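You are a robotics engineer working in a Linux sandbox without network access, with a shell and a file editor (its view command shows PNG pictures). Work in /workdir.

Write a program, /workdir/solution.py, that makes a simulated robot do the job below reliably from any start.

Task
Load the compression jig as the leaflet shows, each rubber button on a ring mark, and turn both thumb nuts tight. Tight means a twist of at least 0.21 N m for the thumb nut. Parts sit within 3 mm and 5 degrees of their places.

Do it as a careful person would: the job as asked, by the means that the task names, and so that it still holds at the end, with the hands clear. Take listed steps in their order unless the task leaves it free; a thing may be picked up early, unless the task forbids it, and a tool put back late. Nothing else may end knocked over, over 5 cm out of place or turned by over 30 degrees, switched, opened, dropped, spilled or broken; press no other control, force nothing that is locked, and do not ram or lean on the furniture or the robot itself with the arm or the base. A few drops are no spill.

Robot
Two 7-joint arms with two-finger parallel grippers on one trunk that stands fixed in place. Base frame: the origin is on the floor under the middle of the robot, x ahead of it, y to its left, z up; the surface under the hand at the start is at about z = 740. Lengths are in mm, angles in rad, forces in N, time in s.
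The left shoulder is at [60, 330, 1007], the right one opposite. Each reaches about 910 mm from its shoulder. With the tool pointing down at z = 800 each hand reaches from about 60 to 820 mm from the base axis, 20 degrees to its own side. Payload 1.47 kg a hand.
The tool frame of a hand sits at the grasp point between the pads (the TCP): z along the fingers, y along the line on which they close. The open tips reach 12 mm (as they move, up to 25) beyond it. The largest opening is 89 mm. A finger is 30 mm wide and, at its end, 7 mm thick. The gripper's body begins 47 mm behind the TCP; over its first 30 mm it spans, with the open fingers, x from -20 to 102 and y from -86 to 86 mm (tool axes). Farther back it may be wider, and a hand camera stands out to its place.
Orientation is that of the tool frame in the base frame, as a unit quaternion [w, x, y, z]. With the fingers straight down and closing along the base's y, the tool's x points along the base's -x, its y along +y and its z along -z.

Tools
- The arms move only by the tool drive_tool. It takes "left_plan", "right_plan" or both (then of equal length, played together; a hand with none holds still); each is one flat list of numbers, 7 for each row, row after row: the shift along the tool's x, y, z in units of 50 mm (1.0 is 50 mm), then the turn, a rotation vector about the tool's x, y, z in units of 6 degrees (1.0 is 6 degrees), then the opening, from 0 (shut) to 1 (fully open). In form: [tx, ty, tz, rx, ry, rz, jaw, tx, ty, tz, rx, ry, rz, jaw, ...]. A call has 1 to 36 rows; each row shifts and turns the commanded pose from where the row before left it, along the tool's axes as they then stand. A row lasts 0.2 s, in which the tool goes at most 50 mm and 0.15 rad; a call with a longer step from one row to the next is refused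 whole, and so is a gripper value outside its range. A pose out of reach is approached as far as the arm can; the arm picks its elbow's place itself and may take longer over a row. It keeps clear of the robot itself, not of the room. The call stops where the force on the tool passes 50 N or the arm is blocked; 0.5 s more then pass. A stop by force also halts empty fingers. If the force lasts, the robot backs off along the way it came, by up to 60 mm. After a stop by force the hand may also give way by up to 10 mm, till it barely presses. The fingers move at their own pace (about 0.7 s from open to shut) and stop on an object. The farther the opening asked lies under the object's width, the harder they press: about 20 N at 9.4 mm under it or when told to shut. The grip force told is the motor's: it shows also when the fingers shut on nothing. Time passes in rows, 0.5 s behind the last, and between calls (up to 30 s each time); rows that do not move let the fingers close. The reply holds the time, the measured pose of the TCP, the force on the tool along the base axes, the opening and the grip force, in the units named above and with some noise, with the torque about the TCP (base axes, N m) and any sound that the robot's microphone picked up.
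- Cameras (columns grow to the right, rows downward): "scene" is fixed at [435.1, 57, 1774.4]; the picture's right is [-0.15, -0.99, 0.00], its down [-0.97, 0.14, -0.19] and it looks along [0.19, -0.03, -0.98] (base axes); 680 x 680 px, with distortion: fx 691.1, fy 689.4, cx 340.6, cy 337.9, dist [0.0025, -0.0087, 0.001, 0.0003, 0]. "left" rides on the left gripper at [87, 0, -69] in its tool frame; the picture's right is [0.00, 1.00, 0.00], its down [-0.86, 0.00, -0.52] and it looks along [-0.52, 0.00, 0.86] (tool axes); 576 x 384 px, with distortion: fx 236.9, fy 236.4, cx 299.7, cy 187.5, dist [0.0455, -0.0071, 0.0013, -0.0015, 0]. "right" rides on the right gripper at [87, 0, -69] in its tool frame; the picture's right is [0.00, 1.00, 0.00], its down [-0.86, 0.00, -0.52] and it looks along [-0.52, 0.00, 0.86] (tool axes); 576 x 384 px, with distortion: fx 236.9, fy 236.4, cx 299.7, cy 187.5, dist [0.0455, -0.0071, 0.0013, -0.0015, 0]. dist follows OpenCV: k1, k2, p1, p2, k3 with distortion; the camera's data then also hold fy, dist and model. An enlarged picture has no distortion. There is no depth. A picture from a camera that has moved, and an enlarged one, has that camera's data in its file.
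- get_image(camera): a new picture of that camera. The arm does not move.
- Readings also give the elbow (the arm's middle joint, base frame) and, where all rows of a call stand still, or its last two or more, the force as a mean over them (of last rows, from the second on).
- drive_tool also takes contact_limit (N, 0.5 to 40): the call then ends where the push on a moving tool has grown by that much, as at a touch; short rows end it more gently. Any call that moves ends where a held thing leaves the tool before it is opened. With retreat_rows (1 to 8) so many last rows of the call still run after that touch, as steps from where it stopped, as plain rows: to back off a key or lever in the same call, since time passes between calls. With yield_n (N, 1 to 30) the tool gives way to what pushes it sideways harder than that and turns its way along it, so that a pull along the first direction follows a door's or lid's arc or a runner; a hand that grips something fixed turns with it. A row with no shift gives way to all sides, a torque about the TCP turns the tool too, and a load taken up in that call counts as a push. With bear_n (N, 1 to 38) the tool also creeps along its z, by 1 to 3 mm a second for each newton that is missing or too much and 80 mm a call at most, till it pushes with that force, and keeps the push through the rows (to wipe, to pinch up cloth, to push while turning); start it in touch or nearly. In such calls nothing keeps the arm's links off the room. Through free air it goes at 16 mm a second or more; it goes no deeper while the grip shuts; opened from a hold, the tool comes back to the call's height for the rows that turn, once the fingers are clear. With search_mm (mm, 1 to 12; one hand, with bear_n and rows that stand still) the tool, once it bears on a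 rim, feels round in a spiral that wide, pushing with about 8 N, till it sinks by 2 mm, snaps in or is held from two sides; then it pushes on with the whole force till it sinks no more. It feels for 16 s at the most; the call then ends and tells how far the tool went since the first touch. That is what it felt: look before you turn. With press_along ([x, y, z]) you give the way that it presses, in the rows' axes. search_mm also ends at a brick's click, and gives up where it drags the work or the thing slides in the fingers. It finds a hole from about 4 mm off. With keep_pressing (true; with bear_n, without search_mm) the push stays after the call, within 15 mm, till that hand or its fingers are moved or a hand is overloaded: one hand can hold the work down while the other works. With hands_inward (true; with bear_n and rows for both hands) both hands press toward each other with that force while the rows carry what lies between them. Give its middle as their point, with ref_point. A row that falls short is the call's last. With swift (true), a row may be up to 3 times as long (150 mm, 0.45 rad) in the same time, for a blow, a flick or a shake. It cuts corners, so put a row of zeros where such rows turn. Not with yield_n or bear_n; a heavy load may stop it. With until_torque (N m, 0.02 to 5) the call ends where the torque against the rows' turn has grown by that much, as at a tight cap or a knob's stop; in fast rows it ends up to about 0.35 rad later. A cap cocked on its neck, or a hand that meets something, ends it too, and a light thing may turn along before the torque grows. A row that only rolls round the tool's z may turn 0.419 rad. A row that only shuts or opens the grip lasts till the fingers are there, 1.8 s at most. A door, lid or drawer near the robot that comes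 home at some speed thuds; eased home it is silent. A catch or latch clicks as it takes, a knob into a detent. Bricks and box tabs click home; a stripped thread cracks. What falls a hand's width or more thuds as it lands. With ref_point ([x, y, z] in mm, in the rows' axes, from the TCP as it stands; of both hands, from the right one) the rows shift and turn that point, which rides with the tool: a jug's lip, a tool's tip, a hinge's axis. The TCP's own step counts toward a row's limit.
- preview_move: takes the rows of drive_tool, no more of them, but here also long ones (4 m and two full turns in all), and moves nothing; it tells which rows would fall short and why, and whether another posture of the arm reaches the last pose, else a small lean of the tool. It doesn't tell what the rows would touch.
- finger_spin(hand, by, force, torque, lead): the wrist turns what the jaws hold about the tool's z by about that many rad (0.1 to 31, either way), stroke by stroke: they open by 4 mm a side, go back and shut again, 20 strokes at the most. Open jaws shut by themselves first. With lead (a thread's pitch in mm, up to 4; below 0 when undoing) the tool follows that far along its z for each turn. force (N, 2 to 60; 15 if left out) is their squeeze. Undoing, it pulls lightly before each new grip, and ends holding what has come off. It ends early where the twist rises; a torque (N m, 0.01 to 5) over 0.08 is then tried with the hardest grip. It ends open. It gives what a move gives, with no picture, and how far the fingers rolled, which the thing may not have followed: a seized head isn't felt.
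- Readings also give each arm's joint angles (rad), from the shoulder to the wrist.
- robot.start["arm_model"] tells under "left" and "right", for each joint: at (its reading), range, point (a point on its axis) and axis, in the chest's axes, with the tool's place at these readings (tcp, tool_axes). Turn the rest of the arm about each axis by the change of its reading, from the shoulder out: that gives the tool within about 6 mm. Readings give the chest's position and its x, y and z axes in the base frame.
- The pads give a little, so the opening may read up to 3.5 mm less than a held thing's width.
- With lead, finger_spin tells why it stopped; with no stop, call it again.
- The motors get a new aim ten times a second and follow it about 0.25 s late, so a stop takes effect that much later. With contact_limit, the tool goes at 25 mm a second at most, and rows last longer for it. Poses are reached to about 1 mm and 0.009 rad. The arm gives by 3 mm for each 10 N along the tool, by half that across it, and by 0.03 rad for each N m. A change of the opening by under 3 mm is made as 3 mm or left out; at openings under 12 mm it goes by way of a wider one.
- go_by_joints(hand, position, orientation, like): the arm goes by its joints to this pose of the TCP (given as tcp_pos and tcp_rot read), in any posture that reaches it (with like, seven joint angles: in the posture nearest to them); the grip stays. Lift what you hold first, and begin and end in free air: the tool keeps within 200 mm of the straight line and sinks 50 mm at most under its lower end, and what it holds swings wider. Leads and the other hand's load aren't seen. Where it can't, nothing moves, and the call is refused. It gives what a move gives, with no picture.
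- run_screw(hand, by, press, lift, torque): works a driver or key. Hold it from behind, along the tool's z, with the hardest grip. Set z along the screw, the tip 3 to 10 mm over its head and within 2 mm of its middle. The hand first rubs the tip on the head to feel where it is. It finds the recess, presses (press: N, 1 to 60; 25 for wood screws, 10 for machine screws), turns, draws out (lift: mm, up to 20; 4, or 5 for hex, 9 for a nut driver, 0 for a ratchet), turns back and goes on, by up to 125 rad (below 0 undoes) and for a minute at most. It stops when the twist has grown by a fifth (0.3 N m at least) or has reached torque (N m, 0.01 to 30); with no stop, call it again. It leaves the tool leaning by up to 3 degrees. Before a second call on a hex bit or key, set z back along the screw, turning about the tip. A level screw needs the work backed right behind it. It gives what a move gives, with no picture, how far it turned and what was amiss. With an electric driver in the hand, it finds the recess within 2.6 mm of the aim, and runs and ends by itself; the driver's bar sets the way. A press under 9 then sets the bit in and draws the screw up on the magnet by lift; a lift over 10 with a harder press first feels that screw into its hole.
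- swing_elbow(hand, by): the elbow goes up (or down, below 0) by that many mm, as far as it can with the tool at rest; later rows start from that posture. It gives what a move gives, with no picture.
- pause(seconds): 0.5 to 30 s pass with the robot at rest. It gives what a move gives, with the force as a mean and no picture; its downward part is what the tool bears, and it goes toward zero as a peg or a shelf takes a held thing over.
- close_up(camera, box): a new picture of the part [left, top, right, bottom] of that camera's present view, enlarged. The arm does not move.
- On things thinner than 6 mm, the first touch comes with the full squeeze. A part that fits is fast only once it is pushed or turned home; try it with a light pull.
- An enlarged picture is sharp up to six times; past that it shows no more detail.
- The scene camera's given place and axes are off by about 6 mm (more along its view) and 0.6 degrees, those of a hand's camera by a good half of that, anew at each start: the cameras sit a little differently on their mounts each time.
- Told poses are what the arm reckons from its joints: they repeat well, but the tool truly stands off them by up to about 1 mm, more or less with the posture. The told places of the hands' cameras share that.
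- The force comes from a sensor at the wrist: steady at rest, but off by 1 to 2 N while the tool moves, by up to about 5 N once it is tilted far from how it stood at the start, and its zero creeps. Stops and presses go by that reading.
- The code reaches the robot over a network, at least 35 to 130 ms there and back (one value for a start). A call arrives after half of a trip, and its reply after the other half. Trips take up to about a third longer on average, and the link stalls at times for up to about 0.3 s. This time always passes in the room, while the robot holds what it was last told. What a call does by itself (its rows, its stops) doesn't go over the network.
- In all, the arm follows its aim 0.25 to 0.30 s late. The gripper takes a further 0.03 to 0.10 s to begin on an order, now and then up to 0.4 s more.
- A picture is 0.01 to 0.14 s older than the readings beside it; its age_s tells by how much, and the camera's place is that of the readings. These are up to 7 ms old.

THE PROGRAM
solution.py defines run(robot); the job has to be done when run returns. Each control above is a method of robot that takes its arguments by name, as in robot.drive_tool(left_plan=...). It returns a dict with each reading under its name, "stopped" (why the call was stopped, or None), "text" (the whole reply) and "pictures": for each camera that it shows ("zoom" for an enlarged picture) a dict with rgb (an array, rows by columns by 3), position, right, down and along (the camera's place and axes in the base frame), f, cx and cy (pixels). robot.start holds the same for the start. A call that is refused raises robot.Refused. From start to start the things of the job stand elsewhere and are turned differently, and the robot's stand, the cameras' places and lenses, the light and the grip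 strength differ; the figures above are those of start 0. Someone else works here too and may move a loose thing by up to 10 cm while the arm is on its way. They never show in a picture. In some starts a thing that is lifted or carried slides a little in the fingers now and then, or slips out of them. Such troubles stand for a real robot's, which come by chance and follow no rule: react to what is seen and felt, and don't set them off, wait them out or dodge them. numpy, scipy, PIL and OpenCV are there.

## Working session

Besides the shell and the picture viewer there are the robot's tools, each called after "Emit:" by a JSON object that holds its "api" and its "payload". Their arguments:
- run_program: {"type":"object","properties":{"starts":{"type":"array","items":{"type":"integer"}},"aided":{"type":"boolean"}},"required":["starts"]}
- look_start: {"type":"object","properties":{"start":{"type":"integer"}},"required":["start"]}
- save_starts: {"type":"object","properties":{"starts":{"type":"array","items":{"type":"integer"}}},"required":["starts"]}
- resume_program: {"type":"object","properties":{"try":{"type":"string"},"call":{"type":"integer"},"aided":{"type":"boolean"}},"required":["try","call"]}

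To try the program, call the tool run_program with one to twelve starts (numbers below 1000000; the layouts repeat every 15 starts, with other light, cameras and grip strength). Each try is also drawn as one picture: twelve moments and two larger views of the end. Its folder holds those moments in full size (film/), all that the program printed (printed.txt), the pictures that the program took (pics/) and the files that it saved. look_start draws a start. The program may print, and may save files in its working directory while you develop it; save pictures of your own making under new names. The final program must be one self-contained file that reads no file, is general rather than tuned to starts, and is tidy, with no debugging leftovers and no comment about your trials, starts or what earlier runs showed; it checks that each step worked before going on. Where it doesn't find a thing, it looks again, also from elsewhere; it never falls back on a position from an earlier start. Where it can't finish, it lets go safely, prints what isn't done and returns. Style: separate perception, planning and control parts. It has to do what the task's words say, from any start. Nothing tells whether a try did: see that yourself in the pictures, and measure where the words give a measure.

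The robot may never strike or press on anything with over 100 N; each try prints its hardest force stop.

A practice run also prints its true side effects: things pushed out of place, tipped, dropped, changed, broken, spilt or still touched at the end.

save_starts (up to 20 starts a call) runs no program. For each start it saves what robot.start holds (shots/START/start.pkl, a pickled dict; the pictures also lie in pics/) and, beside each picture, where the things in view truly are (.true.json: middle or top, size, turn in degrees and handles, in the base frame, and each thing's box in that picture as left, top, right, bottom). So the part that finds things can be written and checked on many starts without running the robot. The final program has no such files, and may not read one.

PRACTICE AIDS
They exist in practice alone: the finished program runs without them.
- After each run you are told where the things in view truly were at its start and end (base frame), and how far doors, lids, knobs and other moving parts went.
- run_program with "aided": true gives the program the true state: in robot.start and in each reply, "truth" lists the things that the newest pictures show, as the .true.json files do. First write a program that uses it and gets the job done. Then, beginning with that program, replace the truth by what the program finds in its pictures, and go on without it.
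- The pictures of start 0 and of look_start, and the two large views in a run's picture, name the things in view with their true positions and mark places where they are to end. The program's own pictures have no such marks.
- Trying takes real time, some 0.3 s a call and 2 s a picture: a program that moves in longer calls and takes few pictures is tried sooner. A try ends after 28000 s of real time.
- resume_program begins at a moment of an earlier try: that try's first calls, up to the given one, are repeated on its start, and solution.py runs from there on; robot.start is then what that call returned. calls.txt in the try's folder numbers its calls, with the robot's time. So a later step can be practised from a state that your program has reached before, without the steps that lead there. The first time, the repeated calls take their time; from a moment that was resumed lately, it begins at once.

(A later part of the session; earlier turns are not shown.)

```bash
cd /workdir; cat src/c_fit.py
```

```text
@dataclass(frozen=True)
class Circle:
    """A circle on a part's top: a drawn "line", the "rim" of a face or a "bore" in it."""
    along: float
    radius: float
    look: str


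MARK_CIRCLES = tuple(Circle(mark, MARK_RADIUS, "line") for mark in MARKS)
PLATE_CIRCLES = MARK_CIRCLES + tuple(Circle(stud, PLATE_BORE, "bore") for stud in STUDS)


def face_circles(kind):
    shape = SHAPES[kind]
    rim = (Circle(0.0, shape.face, "rim"),)
    return rim + (Circle(0.0, shape.bore, "bore"),) if shape.bore else rim


def arc(centre, radius, first=0.0, last=360.0, count=72):
    return np.asarray(centre, float) + radius * np.array([unit(a) for a in np.linspace(first, last, count)])


def summit(before, top, after):
    """Where a peak lies between three samples of it, from the middle one."""
    return 0.5 * (before - after) / min(before - 2 * top + after, -1e-9)


def match_outline(view, middle, curves, reach, step, field_of=edge_field):
    """Slide curves (point lists round the level middle) to where the picture's edges follow them.

    Returns the middle's best place and the score there.
    """
    flat = [np.array([view.lift(point, middle[2]) for point in curve]) - middle for curve in curves]
    size = max(abs(curve[:, :2]).max() for curve in flat) + 4 * step
    half = int(np.ceil(size / step))
    kernel = np.zeros((2 * half + 1,) * 2, complex)
    for curve in flat:
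        tangents = np.gradient(curve[:, 0] + 1j * curve[:, 1])
        cells = np.round(curve[:, :2] / step).astype(int) + half
        np.add.at(kernel, tuple(cells.T), -(tangents / abs(tangents)) ** 2 / sum(map(len, flat)))
    grid = Grid(middle, (half + int(reach / step)) * step, step)
    edges = field_of(view.sample(grid.points(middle[2])))
    score = sum(cv2.matchTemplate(part(edges).astype(np.float32), part(kernel).astype(np.float32), cv2.TM_CCORR)
                for part in (np.real, np.imag))
    score = ndimage.gaussian_filter(score, 0.8)
    cell = np.unravel_index(score.argmax(), score.shape)
    around = np.pad(score, 1, mode="edge")[cell[0]:cell[0] + 3, cell[1]:cell[1] + 3]
    between = [summit(*around[:, 1]), summit(*around[1])]
    return grid.point(np.add(cell, between) + half, middle[2]), float(score[cell])


def trace_circle(view, pose, circle, span, count=60):
    """Lines of sight (camera axes) to a circle's points, and the share of it that is in sight."""
    pixel = view.pixel_size(pose.along(circle.along))
    step = pixel / 2
    offsets = np.arange(-span - 3 * pixel, span + 3 * pixel, step)
    offsets = offsets[::-1] if circle.look == "bore" else offsets
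    spokes = arc(np.zeros(3), 1.0, 0, 360, 3 * count + 1)[:-1]
    points = pose.to_world([circle.along, 0, 0] + spokes[:, None] * (circle.radius + offsets)[:, None])
    profile = tone(view.sample(points)).reshape(count, 3, -1, 3).mean(1)
    if circle.look == "line":
        width = max(0.3, 0.8 * pixel) / step
        response = ndimage.gaussian_filter1d(profile.mean(-1), width, axis=1, order=2, truncate=3) * width ** 2
    else:
        response = np.linalg.norm(ndimage.gaussian_filter1d(profile, 2.0, axis=1, order=1, truncate=3), axis=-1)
    inside = abs(offsets) <= span
    seen = np.isfinite(response[:, inside]).all(1)
    if not seen.any():
        return np.zeros((0, 3)), 0.0
    noise = np.percentile(abs(response[seen][:, inside]), 20)
    rays = []
    for spoke in np.flatnonzero(seen):
        line = np.nan_to_num(response[spoke])
        least = max(0.04, 0.9 * line[inside].max()) if circle.look == "line" else \
            max(0.003, min(3.0 * noise, 0.9 * line[inside].max()), 0.15 * line[inside].max())
        tops = np.flatnonzero(inside[1:-1] & (line[1:-1] > least) & (line[1:-1] >= line[:-2]) & (line[1:-1] > line[2:]))
        if len(tops):
            part = summit(*line[tops[0]:tops[0] + 3])
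            row = points[3 * spoke + 1, tops[0] + 1:tops[0] + 3]
            rays.append(view.camera.to_local(row[0] + part * (row[1] - row[0])))
    return np.reshape(rays, (-1, 3)), float(seen.mean())


def circle_misses(camera, pose, circle, rays):
    """How far outside the circle each line of sight meets its plane."""
    eye = pose.to_local(camera.p)
    rays = rays @ camera.R.T @ pose.R
    hits = eye - rays * (eye[2] / rays[:, 2:])
    return np.hypot(hits[:, 0] - circle.along, hits[:, 1]) - circle.radius


def fit_circles(view, guess, circles, freedom, spans=(1.5, 0.7)):
    """Refine a pose by its circles; freedom is the spread along its x, y, z and of the turns about them.

    Returns the pose and the share of the circles' length that agrees with it.
    """
    spread = np.concatenate([freedom[:3], np.radians(freedom[3:])])
    scale = max(0.08, 0.3 * view.pixel_size(guess.p))

    def posed(x):
        change = x * spread
        return guess @ Pose(change[:3], turn(change[3:]))

    def misses(x):
        return np.concatenate([circle_misses(view.camera, posed(x), circle, rays) for circle, rays in traced])

    def cost(x):
        scaled = misses(x) / scale
        return np.concatenate([0.5 * np.sign(scaled) * np.sqrt(np.log1p(scaled ** 2)), x])

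    x = np.zeros(6)
    for span in spans:
        traced = [(circle, trace_circle(view, posed(x), circle, max(span, 5 * scale))[0]) for circle in circles]
        if sum(len(rays) for _, rays in traced) < 12:
            return guess, 0.0
        x = least_squares(cost, x, diff_step=1e-4, max_nfev=40).x
    return posed(x), float((abs(misses(x)) < 2.5 * scale).sum() / (60 * len(circles)))


def locate_marks(view, guess, reach, turns=(0.0,), freedom=(3, 3, 3, 0, 0, 3), circles=MARK_CIRCLES):
    """The pose of the base's or a plate's top from its ring marks, sought round a guess."""
    step = max(0.35, 0.8 * view.pixel_size(guess.p))
    tries = []
    for angle in turns:
        pose = guess.turned(angle)
        curves = [pose.to_world(arc([circle.along, 0, 0], circle.radius, count=120))
                  for circle in circles if circle.look == "line"]
        middle, score = match_outline(view, pose.p, curves, reach, step, line_field)
        tries.append((score, Pose(middle, pose.R)))
    best = max(tries, key=lambda entry: entry[0])[1]
    return fit_circles(view, best, circles, np.array(freedom, float), (2.2, 1.2, 0.7))


def locate_stud(view, guess, shank, reach=2.5):
    """The middle of a stud's end, by its chamfer and by the sides of this length of its shank."""
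    away = bearing(guess - view.camera.p)
    curves = [arc(guess, STUD_RADIUS - 1.04), arc(guess - UP, STUD_RADIUS - 0.04)]
    curves += [guess + STUD_RADIUS * unit(away + side) - UP * np.linspace(1, shank, 24)[:, None] for side in (-90, 90)]
    step = max(0.08, view.pixel_size(guess))
    return match_outline(view, guess, curves, reach, step, lambda rgb: edge_field(rgb, 1.0, 0.012))


def jig_outline(jig, level):
    """The base's edges, the ends of its top plate and the ends of its studs."""
    def edge(start, end):
        return jig.to_world(np.linspace(start, end, int(np.linalg.norm(np.subtract(end, start)) / 0.7)))

    x, y = BASE_SIZE[0] / 2, BASE_SIZE[1] / 2
    curves = [edge((-x, side * y, 0), (x, side * y, 0)) for side in (-1, 1)]
    x, y = (PLATE_SIZE[0] / 2, PLATE_SIZE[1] / 2) if level else (x, y)
    z = level * LAYER_HEIGHT
    curves += [edge((side * x, -y, z), (side * x, y, z)) for side in (-1, 1)]
    return curves + [arc(jig.along(stud, STUD_LENGTH - 0.5), STUD_RADIUS - 0.2, count=45) for stud in STUDS]


def locate_jig(view, guess, level, reach=12.0):
    """The base's pose from its outline, seen from above, and how clearly that shows."""
    step = max(0.4, view.pixel_size(guess.p))
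    for turns in (np.arange(-4, 4.1, 1.0), np.arange(-0.6, 0.61, 0.2)):
        tries = []
        for angle in turns:
            pose = guess.turned(angle)
            middle, score = match_outline(view, pose.p, jig_outline(pose, level), reach, step * (2 if reach > 3 else 1))
            tries.append((Pose(middle, pose.R), score))
        guess, score = max(tries, key=lambda entry: entry[1])
        reach = 3.0
    return guess, score


def locate_round_part(view, kind, guess, reach, freedom):
    """The pose of a round part's top face, sought round a guess, and how clearly its outline shows."""
    shape = SHAPES[kind]
    away = bearing(guess.p - view.camera.p)
    curves = [guess.to_world(arc(np.zeros(3), circle.radius)) for circle in face_circles(kind)]
    if not shape.bore:
        curves.append(arc(guess.p - guess.R[:, 2] * shape.height, shape.radius, away + 100, away + 260, 32))
    middle, score = match_outline(view, guess.p, curves, reach, max(0.25, 0.8 * view.pixel_size(guess.p)))
    return fit_circles(view, Pose(middle, guess.R), face_circles(kind), np.array(freedom, float))[0], score


def spacer_score(view, top):
    """How clearly a spacer shows that sits on a stud with its top's middle here."""
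    shape = SHAPES["spacer"]
    return match_outline(view, top, [arc(top, shape.radius - 0.2)], 3.0, 0.8 * view.pixel_size(top))[1]


def calibrate_mount(sightings):
    """The error of a hand camera's mount and the base's pose, from (view, pose) sightings of its marks."""
    traced = [(view, circle, trace_circle(view, pose, circle, 1.0)[0])
              for view, pose in sightings for circle in MARK_CIRCLES]
    start = sightings[0][1]
    spread = np.array([5, 5, 6, 0.007, 0.007, 0.007, 50, 50, 0.7, 20])

    def unpack(x):
        x = x * spread
        return x[:6], Pose.level(at_height(start.p, TABLE + BASE_SIZE[2]) + x[6:9], start.yaw + x[9])

    def misses(x):
        mount, base = unpack(x)
        lens = Pose(mount[:3], turn(mount[3:]))
        return np.concatenate([circle_misses(view.told @ lens, base, circle, rays) for view, circle, rays in traced])

    x = least_squares(lambda x: np.concatenate([misses(x), x]), np.zeros(10), loss="soft_l1").x
    return (*unpack(x), float(np.median(abs(misses(x)))))
```

```bash
cd /workdir; cat src/d_plan.py
```

```text
# ---------------------------------------------------------------------------
# Planning
# ---------------------------------------------------------------------------

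SHOULDERS = {"left": np.array([60.0, 330.0, 1007.0]), "right": np.array([60.0, -330.0, 1007.0])}
ARM_SPAN = 649.0                        # shoulder to wrist, stretched
WRIST_BACK, WRIST_ASIDE = 247.0, 76.0   # the wrist's place, seen from the TCP
WIDE_OPEN = 89.0
FINGER_WIDTH = 30.0
CAMERA_AT = np.array([87.0, 0.0, -69.0])
CAMERA_SLANT = 31.2                     # of its view against the fingers
WRIST_TURN = 120.0                      # either way from straight outward
CROSS_REACH = 520.0                     # sideways from the shoulder
LEANS = tuple(np.arange(0.0, 33.0, 4.0))
PLATE_DRAWS = (0.0, 6.0, 12.0, 18.0)
JAW_PLAY = 5.0                          # between an open finger and the part
LEAST_MARGIN, NUT_MARGIN = 5.0, 8.0     # of the arm's reach
LEAST_ROOM, FAIR_ROOM, AMPLE_ROOM = 1.5, 4.0, 8.0


@dataclass(frozen=True, eq=False)
class Stance:
    """A tool pose with the jaws level: the camera's side faces the heading, and the fingers lean that way."""
    p: np.ndarray
    heading: float
    lean: float

    @property
    def pose(self):
        ahead, lean = unit(self.heading), np.radians(self.lean)
        x = ahead * np.cos(lean) + UP * np.sin(lean)
        z = ahead * np.sin(lean) - UP * np.cos(lean)
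        return Pose(self.p, np.column_stack([x, unit(self.heading - 90), z]))

    def shifted(self, shift):
        return replace(self, p=self.p + shift)

    def toward(self, other, share):
        return Stance(*(a + share * (b - a) for a, b in
                        ((self.p, other.p), (self.heading, other.heading), (self.lean, other.lean))))


def outward(side, point):
    """The bearing of a point from a shoulder."""
    return bearing(point - SHOULDERS[side])


def reach_margin(side, stance):
    """How far the arm is from being stretched."""
    axis = stance.pose.R[:, 2]
    line = stance.p - WRIST_BACK * axis - SHOULDERS[side]
    along = line @ axis
    return ARM_SPAN - float(np.hypot(np.linalg.norm(line - along * axis) - WRIST_ASIDE, along))


def within_reach(side, stance, margin=5.0):
    """The stance, drawn toward the shoulder as far as the arm needs."""
    while reach_margin(side, stance) < margin and apart(stance.p, SHOULDERS[side]) > 300:
        stance = stance.shifted(-2.0 * unit(outward(side, stance.p)))
    return stance


def tip_length(opening):
    """How far the fingers reach beyond the TCP; they swing on links."""
    return 25.1 - 56.0 + np.sqrt(56.0 ** 2 - ((opening - 17.0) / 2) ** 2)


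def hand_boxes(opening):
    """The hand as boxes (low corner, high corner) in the tool's frame."""
    tip, gap = tip_length(opening), opening / 2
    finger = [((-15, gap, tip - 44), (15, gap + 7, tip)),
              ((-10, gap, tip - 44), (10, gap + 14, tip - 7)),
              ((-15, gap, -36), (15, gap + 30, tip - 40)),
              ((-15, gap, -80), (15, gap + 52, -30))]
    mirrored = [((x0, -y1, z0), (x1, -y0, z1)) for (x0, y0, z0), (x1, y1, z1) in finger]
    body = [((-22, -50, -80), (22, 50, -47)), ((-38, -52, -200), (38, 52, -80)),
            ((-58, -18, -124), (-30, 18, -80)), ((30, -16, -130), (112, 16, -65))]
    return np.array(finger + mirrored + body, float)


def finger_solids(tool, opening, margin):
    """Corners of the fingers and their links, as they stand before the hand's camera."""
    tip, gap = tip_length(opening), opening / 2 - margin
    wide = 15.0 + margin
    outlines = [[(gap, tip + margin), (gap + 7 + 2 * margin, tip + margin), (gap, tip - 44), (gap + 9, tip - 44)],
                [(gap + 5, tip - 7), (gap + 15 + 2 * margin, tip - 7), (gap, -45), (gap + 19 + 2 * margin, tip - 42)],
                [(gap, tip - 42), (gap + 19 + 2 * margin, tip - 40), (gap + 56, -45), (gap - 2, -45)]]
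    return [tool.to_world([(x, sign * y, z) for x in (-half, half) for y, z in outline])
            for outline, half in zip(outlines, (wide, wide - 4, wide)) for sign in (-1, 1)]


def held_boxes(held):
    """A held thing as boxes in the tool's frame."""
    half = width_of(held.kind) / 2
    cuts = np.linspace(-0.5, 0.5, 5) * PLATE_SIZE[0] if held.kind == "plate" else (-half, half)
    pieces = [held.pose.to_world([(x, y, z) for x in ends for y in (-half, half) for z in (0, -height_of(held.kind))])
              for ends in zip(cuts, cuts[1:])]
    return np.array([(corners.min(0), corners.max(0)) for corners in pieces])


def column(point, radius, low, high):
    """Points on an upright cylinder."""
    levels = np.linspace(high, low, int((high - low) / 6) + 2)
    return np.concatenate([arc(at_height(point, z), radius, count=int(radius) + 5) for z in levels])


def slab(pose, size):
    """Points on the top and the sides of a box whose top's middle has this pose."""
    x, y = (np.linspace(-side / 2, side / 2, int(side / 7) + 2) for side in size[:2])
    top = np.array([(a, b, 0.0) for a in x for b in y])
    rim = top[(abs(top[:, 0]) == x[-1]) | (abs(top[:, 1]) == y[-1])]
    return pose.to_world(np.concatenate([top] + [rim - UP * z for z in np.arange(7.0, size[2], 7.0)]))


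def outside_slab(pose, size, points):
    """Level distance of points from a box's outline; zero inside."""
    return np.linalg.norm(np.maximum(abs(pose.to_local(points)[..., :2]) - np.array(size[:2]) / 2, 0), axis=-1)


def outside_thing(thing, points):
    if thing.kind == "plate":
        return outside_slab(thing.pose, PLATE_SIZE, points)
    return np.linalg.norm((points - thing.p)[..., :2], axis=-1) - SHAPES[thing.kind].radius


def thing_points(thing):
    if thing.kind == "plate":
        return slab(thing.pose, (*PLATE_SIZE[:2], min(thing.p[2] - TABLE, 22.0)))
    return column(thing.p, SHAPES[thing.kind].radius, thing.floor + 4, thing.p[2])


def clearance(stance, boxes, points):
    """The least distance from the points to boxes in the tool's frame; below zero inside them."""
    local = stance.pose.to_local(points).astype(np.float32)
    low, high = boxes.astype(np.float32).transpose(1, 0, 2)
    local = local[((local > low.min(0) - 20) & (local < high.max(0) + 20)).all(1), None]
    if not len(local):
        return 20.0
    beyond = np.maximum(low - local, local - high)
    squares = (np.maximum(beyond, 0) ** 2).sum(-1).min()
    return float(min(np.sqrt(squares), 20.0) if squares > 0 else beyond.max(-1).min())


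def near(points, place, radius):
    return points[np.hypot(*(points[:, :2] - place[:2]).T) < radius]


@dataclass(frozen=True)
class Slot:
    """A part's place in the jig; level counts the plates under it."""
    kind: str
    level: int
    along: float = 0.0


def spacer_slots(level):
    return [Slot("spacer", level, stud) for stud in STUDS]


def button_slots(level):
    return [Slot(LAYERS[level], level, mark) for mark in MARKS]


NUT_SLOTS = {"right": Slot("nut", len(LAYERS), STUDS[0]), "left": Slot("nut", len(LAYERS), STUDS[1])}


class Bench:
    """What is known of the bench: the jig, what is in it, and what lies about."""

    def __init__(self):
        self.jig = None                 # the base's top; its x axis runs from the right stud to the left
        self.filled = set()
        self.loose = []
        self.survey = None
        self.foreign = np.zeros((0, 3))
        self.mishaps = []               # (place, heading) of grips that failed

    @property
    def level(self):
        return sum(slot.kind == "plate" for slot in self.filled)

    def deck(self, level):
        return self.jig.shifted(UP * level * LAYER_HEIGHT)

    def seat(self, slot):
        """A part as it sits in its slot."""
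        height = LAYER_HEIGHT if slot.kind == "plate" else height_of(slot.kind)
        return Thing(slot.kind, Pose(self.deck(slot.level).along(slot.along, height), self.jig.R))

    def stud_end(self, along):
        return self.jig.along(along, STUD_LENGTH)

    def wanting(self, kind):
        """How many parts of a kind are not in the jig yet."""
        return KIT[kind] - sum(slot.kind == kind for slot in self.filled)

    def points(self, without=None):
        """Points on all that a hand has to keep clear of."""
        parts = [self.foreign] + [thing_points(thing) for thing in self.loose if thing is not without]
        if self.jig is not None:
            parts.append(slab(self.jig, BASE_SIZE))
            parts += [column(end, STUD_RADIUS, self.jig.p[2], end[2]) for end in map(self.stud_end, STUDS)]
            parts += [thing_points(self.seat(slot)) for slot in self.filled]
        return np.concatenate(parts)

    def adopt(self, survey):
        """Take the loose parts from a survey; what else stands on the bench is taken to be tall."""
        self.survey = survey
        clear_of_jig = [thing for thing in survey.things if outside_slab(self.jig, BASE_SIZE, thing.p) > 5]
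        self.loose = [thing for kind in KIT
                      for thing in [thing for thing in clear_of_jig if thing.kind == kind][:self.wanting(kind)]]
        if len(self.foreign):
            return
        ground = survey.grid.points(TABLE)
        unknown = np.maximum.accumulate(survey.bare, axis=0) & ~survey.bare
        unknown &= outside_slab(self.jig, BASE_SIZE, ground) > 22
        for thing in self.loose:
            unknown &= outside_thing(thing, ground) > (40 if thing.kind == "plate" else 14)
        depth = ndimage.distance_transform_edt(ndimage.binary_opening(unknown, iterations=8)) * survey.grid.step
        ground[..., 2] += np.minimum(1.7 * depth + 10, 140)
        self.foreign = ground[::7, ::7][depth[::7, ::7] > 4]


def grasp_stance(thing, heading, lean, draw=0.0):
    """Where the tool holds a part, with its finger tips just clear of what the part stands on.

    With draw, the tool stands so much nearer to the robot, and the closing jaws draw the part there.
    """
    axes = Stance(np.zeros(3), heading, lean).pose.R
    if thing.kind == "plate":
        aside, depth = 0.0, PLATE_SIZE[2] + 1.0
    else:
        aside = min(7.0, 0.35 * lean)
        spare = 4.0 if thing.kind == "nut" else 1.6
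        depth = height_of(thing.kind) - spare - (FINGER_WIDTH / 2 - aside) * np.sin(np.radians(lean))
    tip = thing.p - UP * depth + aside * axes[:, 0] - draw * np.sign(axes[0, 1]) * axes[:, 1]
    return Stance(tip - tip_length(width_of(thing.kind)) * axes[:, 2], heading, lean)


def carrying(held, top, heading):
    """The stance in which a held thing is level, with its top's middle at top."""
    normal = held.pose.R[:, 2]
    stance = Stance(np.zeros(3), heading, float(np.degrees(np.arctan2(normal[0], -normal[2]))))
    return stance.shifted(top - (stance.pose @ held.pose).p)


def camera_stance(side, target, heading, lean, distance, slant=CAMERA_SLANT - 8.0):
    """A stance from which the hand's camera sees the target, clear of the fingers."""
    axes = Stance(np.zeros(3), heading, lean).pose.R
    sight = np.array([-np.sin(np.radians(slant)), 0.0, np.cos(np.radians(slant))])
    return within_reach(side, Stance(target - axes @ (CAMERA_AT + distance * sight), heading, lean), 10.0)


def route(side, start, goal, boxes, points):
    """Stances from start to goal, as low as the things under way allow."""
    count = int(max(apart(start.p, goal.p) / 14, abs(goal.heading - start.heading) / 4,
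                    abs(goal.lean - start.lean) / 4)) + 2
    way = [start.toward(goal, share) for share in np.linspace(0, 1, count)]

    def raised(stance, z):
        return within_reach(side, replace(stance, p=at_height(stance.p, z)))

    heights = np.full(count, max(min(start.p[2], goal.p[2]), TABLE + 55))
    for k, stance in enumerate(way):
        while heights[k] < TABLE + 260 and clearance(raised(stance, heights[k]), boxes, points) < 14:
            heights[k] += 8
    heights = ndimage.maximum_filter1d(heights, 5, mode="nearest")
    heights[0], heights[-1] = max(heights[0], start.p[2]), max(heights[-1], goal.p[2])
    heights = (heights - 14.0 * abs(np.arange(count)[:, None] - np.arange(count))).max(1)
    heights = np.minimum(np.maximum.accumulate(heights), np.maximum.accumulate(heights[::-1])[::-1])
    return [raised(stance, z) for stance, z in zip(way, heights)] + [goal]


@dataclass(frozen=True)
class Grip:
    heading: float
    draw: float
    room: float                         # between the hand and other things
    merit: float


@dataclass(frozen=True, eq=False)
class Move:
    """One hand takes a thing and puts it at a goal; the lean stays, so the thing stays level."""
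    side: str
    lean: float
    thing: Thing
    goal: Thing
    take: Grip
    put: Grip

    @property
    def room(self):
        return min(self.take.room, self.put.room)

    @property
    def merit(self):
        return 2 * min(self.take.merit, self.put.merit) + self.take.merit + self.put.merit - 0.004 * self.lean ** 2


def open_for(kind, draw=0.0):
    return min(width_of(kind) + 2 * (JAW_PLAY + draw), WIDE_OPEN)


def best_grip(side, lean, draw, thing, points, rise, mishaps):
    """The best heading for a hand that comes down on a thing from rise above it; None if it can't reach."""
    boxes = hand_boxes(open_for(thing.kind, draw))
    ahead = outward(side, thing.p)
    if abs(thing.p[1] - SHOULDERS[side][1]) > CROSS_REACH:
        return None
    best = None
    for heading in thing.pose.yaw + np.arange(-360, 361, 180 if thing.kind == "plate" else 10):
        if abs(heading - ahead) > WRIST_TURN:
            continue
        stance = grasp_stance(thing, heading, lean, draw)
        sweep = [stance.shifted(UP * z) for z in np.linspace(0, rise, int(rise / 28) + 2)]
        margin = min(reach_margin(side, sweep[0]), reach_margin(side, sweep[-1]))
        if margin < LEAST_MARGIN:
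            continue
        failed = sum(apart(place, thing.p) < 12 and abs(heading - tried) < 25 for place, tried in mishaps)
        merit = 0.06 * min(margin, 22) - 0.008 * abs(heading - ahead) - 3.0 * failed - 0.08 * draw
        if best is None or merit + AMPLE_ROOM > best.merit:
            room = min(clearance(stance, boxes, points) for stance in sweep)
            if best is None or merit + min(room, AMPLE_ROOM) > best.merit:
                best = Grip(float(heading), draw, room, merit + min(room, AMPLE_ROOM))
    return best


def plan_move(bench, thing, goals, leans=LEANS):
    """The best way to bring a thing to one of the goals, or None."""
    points = bench.points(without=thing)

    def gripper_of(target):
        around = near(points[points[:, 2] > target.floor + 1], target.p, 170)
        over_jig = outside_slab(bench.jig, BASE_SIZE, target.p) == 0
        rise = bench.stud_end(0)[2] + 6 - target.floor if over_jig else 26.0
        return lambda side, lean, draw=0.0: best_grip(side, lean, draw, target, around, rise, bench.mishaps)

    taker, putters = gripper_of(thing), [gripper_of(goal) for goal in goals]
    moves = []
    for side in SHOULDERS:
        for lean in leans:
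            takes = (taker(side, lean, draw) for draw in (PLATE_DRAWS if thing.kind == "plate" else (0.0,)))
            take = next(filter(None, takes), None)
            puts = [putter(side, lean) for putter in putters] if take else []
            moves += [Move(side, lean, thing, goal, take, put) for goal, put in zip(goals, puts) if put]
    return max(moves, key=lambda move: move.merit, default=None)


def plan_filling(bench, slot):
    """A move that brings a part straight to a slot, or None."""
    seat = bench.seat(slot)
    parts = [thing for thing in bench.loose if thing.kind == slot.kind]
    if slot.kind in LAYERS:             # the slots that are hardest to reach come first, so they get the choice
        parts.sort(key=lambda thing: (thing.floor < TABLE + 5, -apart(thing.p, SHOULDERS["right"])))
    else:
        parts.sort(key=lambda thing: apart(thing.p, seat.p))
    moves = []
    for thing in parts:
        move = plan_move(bench, thing, [seat], (0.0,) if slot.kind == "nut" else LEANS)
        if move and move.room > FAIR_ROOM:
            return move
        moves += [move] if move and move.room > LEAST_ROOM else []
    return max(moves, key=lambda move: move.room, default=None)


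def free_spots(bench, thing, side, lane=()):
    """Open places near a thing where it can stand, out of the jig's lane and in a hand's upright reach."""
    survey = bench.survey
    ground = survey.grid.points(TABLE)
    covered = np.min([outside_thing(other, ground) for other in bench.loose if other.kind != "plate"], axis=0) < 10
    open_ground = ndimage.distance_transform_edt(np.pad(survey.bare | covered, 1))[1:-1, 1:-1] * survey.grid.step
    spots, room = ground[::8, ::8].reshape(-1, 3), open_ground[::8, ::8].ravel() - 4
    for other in bench.loose:
        room = np.minimum(room, outside_thing(other, spots)) if other is not thing else room
    for pose in (bench.jig, *lane):
        room = np.minimum(room, outside_slab(pose, BASE_SIZE, spots) - 8)
    span = np.linalg.norm((spots - SHOULDERS[side])[:, :2], axis=1)
    way = np.linalg.norm((spots - thing.p)[:, :2], axis=1)
    merit = np.where((room > 26) & (span < 690) & (span > 430) & (way > 25), np.minimum(room, 44) - 0.06 * way, -np.inf)
    chosen = []
    for k in np.argsort(-merit)[:150]:
        if np.isfinite(merit[k]) and len(chosen) < 2 and all(apart(spots[k], other.p) > 50 for other in chosen):
            chosen.append(Thing(thing.kind, Pose(spots[k] + UP * height_of(thing.kind))))
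    return chosen


def plan_aside(bench, things, side_of, lane=()):
    """A move that sets one of the things down on open ground, or None."""
    moves = []
    for thing in things:
        move = plan_move(bench, thing, free_spots(bench, thing, side_of(thing), lane))
        if move and move.room > FAIR_ROOM:
            return move
        moves += [move] if move and move.room > LEAST_ROOM else []
    return max(moves, key=lambda move: move.room, default=None)


def nut_margin(jig):
    """How well each hand reaches upright over its stud with a nut."""
    rise = STUD_LENGTH + height_of("nut") + 16
    return min(reach_margin(side, Stance(jig.along(slot.along, rise), 0.0, 0.0)) for side, slot in NUT_SLOTS.items())


def plan_drag(bench):
    """The shortest shift of the jig that brings both studs into upright reach."""
    plates = [thing_points(thing) for thing in bench.loose if thing.kind == "plate"]
    plates = np.concatenate(plates + [bench.foreign])
    for distance in np.arange(0.0, 200.0):
        shifts = [distance * unit(way) for way in range(150, 211, 3)]
        shifts = [shift for shift in shifts if nut_margin(bench.jig.shifted(shift)) >= NUT_MARGIN]
        if shifts:
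            return max(shifts, key=lambda shift: nut_margin(bench.jig.shifted(shift))
                       + min(outside_slab(bench.jig.shifted(shift), BASE_SIZE, plates).min(initial=12), 12))
    return np.zeros(3)


def lane_of(jig, shift):
    return [jig.shifted(share * shift) for share in np.linspace(0, 1, 5)]


def in_lane(bench, lane):
    return [thing for thing in bench.loose if thing.kind != "plate"
            and min(outside_slab(pose, BASE_SIZE, thing.p) for pose in lane[1:]) < SHAPES[thing.kind].radius + 9]


def stud_stance(bench, side):
    """Where a hand holds its stud, low down, to draw the jig along."""
    heading = outward(side, bench.jig.p) + (-10.0 if side == "left" else 10.0)
    axes = Stance(np.zeros(3), heading, 22.0).pose.R
    tip = bench.jig.along(NUT_SLOTS[side].along, 38.0) + 4 * axes[:, 0]
    return Stance(tip - tip_length(2 * STUD_RADIUS) * axes[:, 2], heading, 22.0)
```

```bash
cd /workdir; cat src/e_ctrl.py
```

```text
# ---------------------------------------------------------------------------
# Control
# ---------------------------------------------------------------------------

SIDE_GIVE = 0.15                        # mm that the arm gives sideways for each newton


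class Setback(Exception):
    """A step did not work out; the job looks again and retries."""


class Link:
    """The robot, with its newest readings."""

    def __init__(self, robot):
        self.robot = robot
        self.readings = robot.start
        self.lenses = robot.start["pictures"]

    def call(self, name, **arguments):
        try:
            reply = getattr(self.robot, name)(**arguments)
        except self.robot.Refused as refusal:
            raise Setback(f"{name} was refused: {refusal}") from refusal
        if "left_tcp_pos" in reply:
            self.readings = reply
        return reply

    def drive(self, plans, **options):
        """Play rows for one hand or both; tells whether they ran to their end."""
        length = max(map(len, plans.values()))
        for first in range(0, length, 36):
            chunks = {}
            for side, rows in plans.items():
                padded = rows + [[0.0] * 6 + rows[-1][6:]] * (length - len(rows))
                chunks[side + "_plan"] = [float(value) for row in padded[first:first + 36] for value in row]
            if self.call("drive_tool", **chunks, **options)["stopped"]:
                return False
        return True

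    def picture(self, camera):
        return self.call("get_image", camera=camera)["pictures"][camera]

    def close_up(self, camera, whole, points):
        """An enlarged picture of the points, given a view of the camera's whole picture."""
        pixels = whole.project(points)
        size = np.array(whole.rgb.shape[1::-1], float)
        half = size * np.clip((np.ptp(pixels, axis=0) / size).max(), 1 / 6, 1.0) / 2
        middle = np.clip((pixels.min(0) + pixels.max(0)) / 2, half, size - half)
        box = np.clip([*(middle - half), *(middle + half)], 0, [*size, *size])
        return self.call("close_up", camera=camera, box=[float(value) for value in box])["pictures"]["zoom"]


class Hand:
    """One arm with its gripper and its camera."""

    def __init__(self, link, side):
        self.link, self.side = link, side
        self.opening = WIDE_OPEN
        self.held = None                # the thing in the jaws, in the tool's frame
        self.mount = np.zeros(6)
        self.white = None               # the bench's colour in this camera
        self.calibrated = False
        self.lens = self.pose.inverse() @ View(link.lenses[side]).told

    def reading(self, name):
        return self.link.readings[f"{self.side}_{name}"]

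    @property
    def pose(self):
        w, x, y, z = self.reading("tcp_rot")
        return Pose(np.array(self.reading("tcp_pos"), float), Rotation.from_quat([x, y, z, w]).as_matrix())

    @property
    def stance(self):
        """The present stance, its heading counted the way the wrist is wound."""
        pose = self.pose
        wound = np.degrees(self.reading("joint angles")[6]) * (1 if self.side == "left" else -1)
        rough = outward(self.side, pose.p) + wound
        heading = rough + wrap(bearing(pose.R[:, 1]) + 90 - rough)
        return Stance(pose.p, heading, float(np.degrees(np.arcsin(pose.R[2, 0]))))

    @property
    def width(self):
        return self.reading("gripper_width")

    @property
    def force(self):
        return np.array(self.reading("force"), float)

    @property
    def load(self):
        """The held thing in the room."""
        return Thing(self.held.kind, self.pose @ self.held.pose)

    @property
    def boxes(self):
        if self.held:
            return np.concatenate([hand_boxes(self.width), held_boxes(self.held)])
        return np.concatenate([hand_boxes(self.width), hand_boxes(self.opening)])

    def grips(self, width):
        return self.opening == 0 and -4.0 < self.width - width < 2.5

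    def check_hold(self):
        if self.held and not self.grips(width_of(self.held.kind)):
            raise Setback(f"the {self.held.kind} part has left the {self.side} hand")

    def still_rows(self, count):
        return [[0.0] * 6 + [self.opening / WIDE_OPEN]] * count

    def rows(self, stances, step):
        """Rows that lead from the present pose through the stances, at most step mm each."""
        way = [self.stance] + list(stances)
        lengths = [max(np.linalg.norm(b.p - a.p) / step, np.hypot(b.heading - a.heading, b.lean - a.lean) / 7.5, 1e-6)
                   for a, b in zip(way, way[1:])]
        marks = np.concatenate([[0], np.cumsum(lengths)])
        rows, last = [], self.pose
        for mark in np.linspace(0, marks[-1], int(np.ceil(marks[-1])) + 1)[1:]:
            leg = min(np.searchsorted(marks, mark) - 1, len(lengths) - 1)
            pose = way[leg].toward(way[leg + 1], (mark - marks[leg]) / lengths[leg]).pose
            change = last.inverse() @ pose
            rows.append([*(change.p / 50), *(np.degrees(turn_vector(change.R)) / 6), self.opening / WIDE_OPEN])
            last = pose
        return rows

    def shift_rows(self, shift, step):
        count = int(np.ceil(np.linalg.norm(shift) / step)) or 1
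        return [[*(self.pose.R.T @ shift / count / 50), 0, 0, 0, self.opening / WIDE_OPEN]] * count

    def follow(self, stances, step=36.0):
        """Go through the stances in free air, and come to rest."""
        finished = self.link.drive({self.side: self.rows(stances, step) + self.still_rows(2)})
        self.check_hold()
        if not finished or np.linalg.norm(self.pose.p - stances[-1].p) > 8:
            raise Setback(f"the {self.side} hand did not get to its place")

    def rise(self, height, step=16.0):
        self.follow([within_reach(self.side, self.stance.shifted(UP * height), 2.0)], step)

    def feel_to(self, place, step, limit):
        """Go to a place until something pushes back; tells how far above it the tool ends."""
        self.link.drive({self.side: self.shift_rows(place - self.pose.p, step)}, contact_limit=limit)
        self.check_hold()
        return self.pose.p[2] - place[2]

    def slide_down(self, z, free_force):
        """Lower a part along the studs to the tool's height z, easing off what presses it sideways."""
        for _ in range(5):
            push = at_height(self.force - free_force, 0.0)
            ease = SIDE_GIVE * push if np.linalg.norm(push) > 2.0 else 0.0
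            before = self.pose.p[2] - z
            left = self.feel_to(at_height(self.pose.p + ease, z), 4.0 if before > 12 else 2.0, 5.0)
            if left < 1.5 or before - left < 1.0:
                break
        return left

    def set_opening(self, opening):
        self.opening = opening
        self.link.drive({self.side: self.still_rows(1)})

    def let_go(self):
        kind, self.held = self.held.kind, None
        self.set_opening(open_for(kind))

    def look(self, points=None):
        """A view from the hand's camera with the fingers blanked; enlarged round the points, if given."""
        if points is None:
            view = View(self.link.picture(self.side), self.mount)
        else:
            whole = View(self.link.lenses[self.side])
            whole.told = self.pose @ self.lens
            whole.remount(self.mount)
            view = View(self.link.close_up(self.side, whole, points), self.mount)
        view.hide(finger_solids(self.pose, self.width, 1.2 if self.calibrated else 5.0))
        return view
```

```bash
cd /workdir; cat src/f_job.py
```

```text
# ---------------------------------------------------------------------------
# The job
# ---------------------------------------------------------------------------

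WORK_AREA = Grid((700.0, -45.0), (235.0, 430.0))
PARKED = {"left": Stance(np.array([330.0, 430.0, 930.0]), -60.0, 0.0),
          "right": Stance(np.array([330.0, -430.0, 930.0]), 60.0, 0.0)}
HOVER = 58.0                            # above a grip, for the last look at a part
PITCH = 1.5
TWIST = 0.3                             # N m, with a margin over what counts as tight
LONGEST_SPIN = 17.0                     # rad in one call
TRIES = 8


class Unfinished(Exception):
    """The job can't go on."""


class Job:
    def __init__(self, robot):
        self.link = Link(robot)
        self.hands = {side: Hand(self.link, side) for side in SHOULDERS}
        self.bench = Bench()
        self.scene_mount = np.zeros(6)
        self.nuts = {}                  # those on the studs, by the side of their hand
        self.home = None                # where the jig stood before it was drawn near

    # Getting about

    def travel(self, hand, goal):
        for other in self.hands.values():
            if other is not hand and goal is not PARKED[hand.side]:
                self.park(other)
        way = route(hand.side, hand.stance, goal, hand.boxes, self.bench.points())
        hand.follow(way, 26.0 if hand.held else 36.0)

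    def park(self, hand):
        if np.linalg.norm(hand.pose.p - PARKED[hand.side].p) > 15:
            self.travel(hand, PARKED[hand.side])

    def park_both(self):
        for hand in self.hands.values():
            self.park(hand)

    # Looking

    def scene_view(self):
        self.park_both()
        whole = View(self.link.lenses["scene"], self.scene_mount)
        length, width = WORK_AREA.half
        halves = [at_height(WORK_AREA.middle, TABLE) + [(x, y, 0) for x in (-length, length) for y in (-near_end, far_end)]
                  for near_end, far_end in ((width, 15), (15, width))]
        return Mosaic([self.link.close_up("scene", whole, corners) for corners in halves], self.scene_mount)

    def survey(self):
        self.bench.adopt(survey_bench(self.scene_view(), WORK_AREA))

    def find_jig(self):
        """Find the empty base, and use its ring marks to square all three cameras with the arms."""
        view = self.scene_view()
        survey = survey_bench(view, WORK_AREA)
        bases = [thing for thing in survey.things if thing.kind == "base"]
        if not bases:
            raise Setback("the jig is not in sight")
        self.bench.jig = seen = bases[0].pose
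        self.bench.adopt(survey)
        for hand in self.hands.values():
            if not hand.calibrated:
                self.calibrate(hand)
        self.scene_mount[:3] += view.told.R.T @ at_height(self.bench.jig.p - seen.p, 0.0)
        self.bench.foreign = np.zeros((0, 3))
        self.survey()

    def calibrate(self, hand):
        sightings = []
        inward = 1 if hand.side == "right" else -1
        for swing, lean in ((-60, 10), (20, 25), (85, 5)):
            jig = self.bench.jig
            self.travel(hand, camera_stance(hand.side, jig.p, outward(hand.side, jig.p) + inward * swing, lean, 215))
            view = hand.look()
            pose, share = locate_marks(view, jig, 24, (-3, 0, 3), (5, 5, 8, 0, 0, 3))
            if share < 0.7:
                raise Setback("the jig's ring marks do not show")
            sightings.append((view, pose))
        mount, jig, miss = calibrate_mount(sightings)
        if miss > 0.3:
            raise Setback("the views of the jig do not agree")
        hand.mount, hand.calibrated = mount, True
        hand.white = np.median([bench_colour(view, jig.p) for view, _ in sightings], axis=0)
        self.bench.jig = Pose(at_height(jig.p, TABLE + BASE_SIZE[2]), jig.R)

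    def inspect(self, hand):
        """Look down on the jig: where it stands, and what lies on its top layer."""
        bench = self.bench
        hand.opening = WIDE_OPEN
        self.travel(hand, camera_stance(hand.side, bench.jig.p, bench.jig.yaw - 90, 20, 220))
        view = hand.look(slab(bench.jig, (270, 110, 0)))
        level = bench.level
        jig, score = locate_jig(view, bench.jig, level)
        if score < 0.3:
            raise Setback("the jig is no longer where it was")
        bench.jig = jig
        if level == len(LAYERS):
            return
        if bench.filled >= set(button_slots(level)) and locate_marks(view, bench.deck(level + 1), 3)[1] > 0.8:
            bench.filled.add(Slot("plate", level))
            return
        bench.filled -= set(spacer_slots(level) + button_slots(level))
        bench.filled |= {slot for slot in spacer_slots(level) if spacer_score(view, bench.seat(slot).p) > 0.3}
        deck = bench.deck(level)
        size = PLATE_SIZE if level else BASE_SIZE
        bench.loose = [thing for thing in bench.loose if outside_slab(deck, size, thing.p) > 0]
        for thing in find_round_parts(view, Grid(deck.p, 105, 0.7), deck.p[2], hand.white, 0.9):
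            if outside_slab(deck, size, thing.p) > 0 or min(apart(thing.p, deck.along(stud)) for stud in STUDS) < 12:
                continue
            thing.pose = locate_round_part(view, thing.kind, thing.pose, 2, (2, 2, 0, 0, 0, 0))[0]
            slot = min(button_slots(level), key=lambda slot: apart(bench.seat(slot).p, thing.p))
            if slot.kind == thing.kind and apart(bench.seat(slot).p, thing.p) < 2.0:
                bench.filled.add(slot)
            else:
                bench.loose.append(thing)

    def sight_loose(self, hand, thing):
        """Where a loose part is exactly, and which other parts show round it."""
        view = hand.look()
        if thing.kind == "plate":
            pose, share = locate_marks(view, thing.pose, 16, (-4, 0, 4), (3, 3, 0.5, 0, 0, 3), PLATE_CIRCLES)
            if share < 0.45:
                raise Setback("the plate is no longer where it was")
            return Thing("plate", pose), []
        found = find_kind(view, Grid(thing.p, 42, 0.6), thing.kind, thing.floor, hand.white, 0.75)
        found = [other for other in found if apart(other.p, thing.p) < 15]
        if not found:
            raise Setback(f"the {thing.kind} part is no longer where it was")
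        pose, _ = locate_round_part(view, thing.kind, found[0].pose, 3, (2, 2, 0, 0, 0, 0))
        others = find_round_parts(view, Grid(thing.p, 75), thing.floor, hand.white)
        return Thing(thing.kind, pose), [other for other in others if apart(other.p, pose.p) > 20]

    def sight_load(self, hand, view):
        """Measure how the held part lies in the jaws."""
        load = hand.load
        if load.kind == "plate":
            pose, score = locate_marks(view, load.pose, 10, (0,), (3, 3, 3, 0.5, 3, 1), PLATE_CIRCLES)
        else:
            pose, score = locate_round_part(view, load.kind, load.pose, 5, (3, 3, 1.5, 0, 0, 0))
        if score < 0.2:
            raise Setback(f"the {load.kind} part does not lie square in the hand")
        hand.held = Thing(load.kind, hand.pose.inverse() @ pose)

    def sight_stud(self, view, along):
        """Correct the jig's place by the end of one stud."""
        expected = self.bench.stud_end(along)
        end, score = locate_stud(view, expected, 15, 6)
        if score < 0.35:
            raise Setback("the stud does not show")
        self.bench.jig = self.bench.jig.shifted(end - expected)

    # Handling parts

    def take(self, move):
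        hand, bench, grip = self.hands[move.side], self.bench, move.take
        kind = move.thing.kind
        hand.opening = open_for(kind, grip.draw)
        stance = grasp_stance(move.thing, grip.heading, move.lean, grip.draw)
        self.travel(hand, within_reach(hand.side, stance.shifted(UP * HOVER), 8.0))
        thing, others = self.sight_loose(hand, move.thing)
        bench.mishaps.append((thing.p, grip.heading))
        heading = grip.heading + (wrap(thing.pose.yaw - grip.heading, 180) if kind == "plate" else 0.0)
        stance = grasp_stance(thing, heading, move.lean, grip.draw)
        if any(clearance(stance, hand.boxes, thing_points(other)) < 0.5 for other in others):
            raise Setback(f"something lies too close to the {kind} part")
        hand.follow([within_reach(hand.side, stance.shifted(UP * rise), 3.0) for rise in (45, height_of(kind) + 5)], 16)
        if hand.feel_to(stance.p, 2.5, 4.0) > 2.5:
            raise Setback(f"a finger met something beside the {kind} part")
        hand.set_opening(0.0)
        if not hand.grips(width_of(kind)):
            raise Setback(f"the jaws did not close on the {kind} part")
        bench.mishaps.pop()
        bench.loose.remove(move.thing)
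        held = hand.pose.inverse() @ Pose.level(thing.p, heading)
        hand.held = Thing(kind, Pose(held.p * [1, 0, 1], held.R))
        self.origin = Thing(kind, Pose.level(hand.load.p, heading))
        hand.rise(24.0)
        return hand

    def set_down(self, hand, goal, heading):
        """Stand the held part on a flat place and let go."""
        stance = carrying(hand.held, goal.p, heading)
        self.travel(hand, stance.shifted(UP * 14))
        self.land(hand, stance)
        self.bench.loose.append(goal)
        hand.rise(26.0)

    def land(self, hand, stance):
        if hand.feel_to(stance.p, 2.0, 3.0) > 4.5:
            raise Setback(f"the {hand.held.kind} part met something on its way down")
        hand.let_go()

    def set_aside(self, move):
        self.set_down(self.take(move), move.goal, move.put.heading)

    def present(self, hand, top, heading, back):
        """Hold the part above the studs and short of its place, so that the camera sees both."""
        top = at_height(top, self.bench.stud_end(0)[2] + height_of(hand.held.kind) + 12)
        self.travel(hand, within_reach(hand.side, carrying(hand.held, top - back * unit(heading), heading)))

    def withdraw(self, hand):
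        """Rise straight up until the finger tips are above the studs."""
        hand.rise(max(self.bench.stud_end(0)[2] + 34 - hand.pose.p[2], 16.0))

    def seat_button(self, hand, slot, heading):
        bench = self.bench
        self.present(hand, bench.seat(slot).p, heading, 14 + hand.stance.lean)
        deck = bench.deck(slot.level)
        free = [other.along for other in button_slots(slot.level) if other not in bench.filled]
        marks = np.concatenate([column(deck.along(mark), MARK_RADIUS + 8, deck.p[2], deck.p[2]) for mark in free])
        view = hand.look(np.concatenate([marks, column(hand.load.p, 22, hand.load.floor, hand.load.p[2])]))
        self.sight_load(hand, view)
        circles = tuple(circle for circle in MARK_CIRCLES if circle.along in free)
        seen, share = locate_marks(view, deck, 7, (0,), (3, 3, 0, 0, 0, 1), circles)
        if share < 0.35:
            raise Setback("the ring mark does not show")
        stance = carrying(hand.held, seen.along(slot.along, BUTTON.height), heading)
        above = within_reach(hand.side, replace(stance, p=at_height(stance.p, hand.pose.p[2])), 3.0)
        hand.follow([above, stance.shifted(UP * 15)], 14)
        self.land(hand, stance)

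    def thread_on(self, hand, slot, heading):
        """Bring a spacer or a plate over the studs and lower it to its seat."""
        bench, kind = self.bench, slot.kind
        for _ in range(3):
            self.aim_at_stud(hand, slot, heading)
            free_force = hand.force
            stance = carrying(hand.held, bench.seat(slot).p, self.aimed_heading(slot, heading))
            entered = at_height(stance.p, stance.p[2] + bench.stud_end(0)[2] - 5 - bench.seat(slot).floor)
            if hand.feel_to(entered, 1.5, 5.0) < 2.0 or hand.slide_down(entered[2], free_force) < 2.0:
                break
            hand.rise(12.0)
        else:
            raise Setback(f"the {kind} does not go onto the stud")
        if hand.slide_down(stance.p[2], free_force) > 4.0:
            self.withdraw(hand)
            raise Setback(f"the {kind} does not go down to its seat")
        hand.let_go()

    def aimed_heading(self, slot, heading):
        return heading + (wrap(self.bench.jig.yaw - heading, 180) if slot.kind == "plate" else 0.0)

    def aim_at_stud(self, hand, slot, heading):
        """Measure the held part against a stud's end, and stand with it right above its place."""
        bench = self.bench
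        heading = self.aimed_heading(slot, heading)
        if slot.kind == "plate":
            along = max(STUDS, key=lambda stud: bench.stud_end(stud) @ unit(heading))
            self.present(hand, bench.seat(slot).p, heading, 36)
            view = hand.look()
        else:
            along = slot.along
            self.present(hand, bench.seat(slot).p, heading, 17 + 0.4 * hand.stance.lean)
            end, load = bench.stud_end(along), hand.load
            view = hand.look(np.concatenate([column(load.p, 20, load.floor, load.p[2]),
                                             column(end, 13, end[2] - 18, end[2])]))
        self.sight_load(hand, view)
        self.sight_stud(view, along)
        if slot.kind == "plate":
            heading += wrap(heading - hand.load.pose.yaw - (heading - hand.stance.heading), 180)
        top = at_height(bench.seat(slot).p, bench.stud_end(0)[2] + height_of(slot.kind) + 5)
        stance = carrying(hand.held, top, heading)
        hand.follow([stance.shifted(UP * 3), stance], 6.0)

    def fill(self, slot):
        """Bring a part to a slot, by way of a nearer place if no one grip serves at both ends."""
        bench = self.bench
        for _ in range(3):
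            parts = [thing for thing in bench.loose if thing.kind == slot.kind]
            if not parts:
                raise Setback(f"no {slot.kind} part is in sight")
            move = plan_filling(bench, slot)
            if move:
                break
            side = "left" if slot.kind not in LAYERS and slot.along > 0 else "right"
            move = slot.kind != "plate" and plan_aside(bench, parts, lambda thing: side)
            if not move:
                raise Setback(f"no {slot.kind} part can be gripped")
            self.set_aside(move)
        else:
            raise Setback(f"no {slot.kind} part can be brought to the jig")
        hand = self.take(move)
        place = {"spacer": self.thread_on, "plate": self.thread_on, "nut": self.start_nut}.get(slot.kind, self.seat_button)
        place(hand, slot, move.put.heading)
        bench.filled.add(slot)
        self.withdraw(hand)

    def start_nut(self, hand, slot, heading):
        """Set a nut over its stud's end and give it its first turns."""
        end = self.bench.stud_end(slot.along)[2]
        for _ in range(3):
            self.aim_at_stud(hand, slot, heading)
            hand.feel_to(hand.pose.p - UP * (hand.load.floor - end + 6), 1.0, 3.0)
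            if hand.load.floor < end - 1.8:
                break
            hand.rise(12.0)
        else:
            raise Setback("the nut does not go over its stud")
        self.nuts[hand.side], hand.held = hand.load, None
        self.spin(hand, LONGEST_SPIN)

    def spin(self, hand, angle):
        reply = self.link.call("finger_spin", hand=hand.side, by=float(angle), lead=PITCH, torque=TWIST)
        print(reply["text"].split("1.0]]")[-1].replace("\n", "; "), reply["stopped"])
        hand.opening = hand.width
        nut = self.nuts[hand.side]
        nut.pose = nut.pose.shifted(-UP * PITCH * float(reply["fingers rolled"]) / (2 * np.pi))
        return reply

    def sight_nut(self, hand):
        """Stand over a nut on its stud and measure its place and height."""
        nut = self.nuts[hand.side]
        hand.opening = open_for("nut") + 6
        stance = grasp_stance(nut, outward(hand.side, nut.p), 0.0)
        above = within_reach(hand.side, stance.shifted(UP * 26 - 6 * unit(stance.heading)))
        if apart(hand.pose.p, nut.p) < 12:
            hand.follow([above], 12.0)
        else:
            self.travel(hand, above)
        view = hand.look(column(nut.p, 25, nut.floor, nut.p[2] + 4))
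        pose, score = locate_round_part(view, "nut", nut.pose, 7, (4, 4, 4, 0, 0, 0))
        if score < 0.4:
            raise Setback("the nut does not show on its stud")
        nut.pose = pose
        return nut

    def turn_nut(self, hand, angle):
        nut = self.nuts[hand.side]
        stance = grasp_stance(nut, outward(hand.side, nut.p), 0.0)
        hand.follow([stance.shifted(UP * 17), stance], 6.0)
        reply = self.spin(hand, angle)
        hand.rise(22.0)
        return reply

    # The steps

    def load_first_spacers(self):
        for slot in spacer_slots(0):
            if slot not in self.bench.filled:
                self.fill(slot)

    def draw_near(self):
        """Clear a lane and draw the jig by its studs until the hands can stand upright over them."""
        bench = self.bench
        self.home = self.home or bench.jig
        for _ in range(12):
            if nut_margin(bench.jig) > NUT_MARGIN - 2:
                return
            self.survey()
            shift = plan_drag(bench)
            lane = lane_of(bench.jig, shift)
            if not in_lane(bench, lane):
                self.drag(shift)
                self.inspect(self.hands["left"])
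            while in_lane(bench, lane):
                move = plan_aside(bench, in_lane(bench, lane),
                                  lambda thing: "left" if thing.kind == "nut" or thing.p[1] > 0 else "right", lane)
                if not move:
                    raise Setback("the way of the jig can't be cleared")
                self.set_aside(move)
        raise Setback("the jig does not come within reach")

    def drag(self, shift):
        hands = self.hands.values()
        for hand in hands:
            stance = stud_stance(self.bench, hand.side)
            hand.opening = 28.0
            above = stance.shifted(UP * 50)
            hand.follow(route(hand.side, hand.stance, above, hand.boxes, self.bench.points()))
            if hand.feel_to(stance.p, 5.0, 5.0) > 4:
                raise Setback("a finger met something beside a stud")
        self.set_openings(0.0)
        if not all(hand.grips(2 * STUD_RADIUS) for hand in hands):
            raise Setback("the jaws did not close on the studs")
        starts = {hand.side: hand.pose.p for hand in hands}
        for share in (0.3, 0.7, 1.0):
            self.link.drive({hand.side: hand.shift_rows(starts[hand.side] + share * shift - hand.pose.p, 3.0)
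                             for hand in hands}, contact_limit=20)
        self.bench.jig = self.bench.jig.shifted(at_height(np.mean([hand.pose.p - starts[hand.side] for hand in hands], 0), 0))
        self.set_openings(28.0)
        for hand in hands:
            self.withdraw(hand)

    def set_openings(self, opening):
        for hand in self.hands.values():
            hand.opening = opening
        self.link.drive({side: hand.still_rows(1) for side, hand in self.hands.items()})

    def load_layer(self, level):
        bench = self.bench
        slots = spacer_slots(level) + button_slots(level)
        for _ in range(4):
            if bench.level > level:
                return
            for slot in slots:
                if slot not in bench.filled:
                    self.fill(slot)
            self.inspect(self.hands["left"])
            if bench.filled >= set(slots):
                self.fill(Slot("plate", level))
        raise Setback(f"the {LAYERS[level]} layer does not come right")

    # Keeping on

    def recover(self):
        """Free the hands and look at everything afresh."""
        for hand in self.hands.values():
            if hand.held and hand.grips(width_of(hand.held.kind)):
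                self.set_down(hand, self.origin, self.origin.pose.yaw)
            elif hand.opening == 0:
                hand.held = None
                hand.set_opening(min(max(hand.width + 2 * JAW_PLAY, 20.0), WIDE_OPEN))
        if self.bench.jig is not None and all(hand.calibrated for hand in self.hands.values()):
            self.park_both()
            self.inspect(self.hands["right"])
            self.survey()

    def attempt(self, step, *arguments):
        for count in range(TRIES):
            try:
                if count:
                    self.recover()
                return step(*arguments)
            except Setback as setback:
                print("Setback:", setback)
                trouble = setback
        raise Unfinished(trouble)

    def work(self):
        self.attempt(self.find_jig)
        self.attempt(self.load_first_spacers)
        self.attempt(self.draw_near)
        for level in range(len(LAYERS)):
            self.attempt(self.load_layer, level)
        self.park_both()


def run(robot):
    job = Job(robot)
    try:
        job.work()
    except Unfinished as reason:
        print("Not done:", reason)
```

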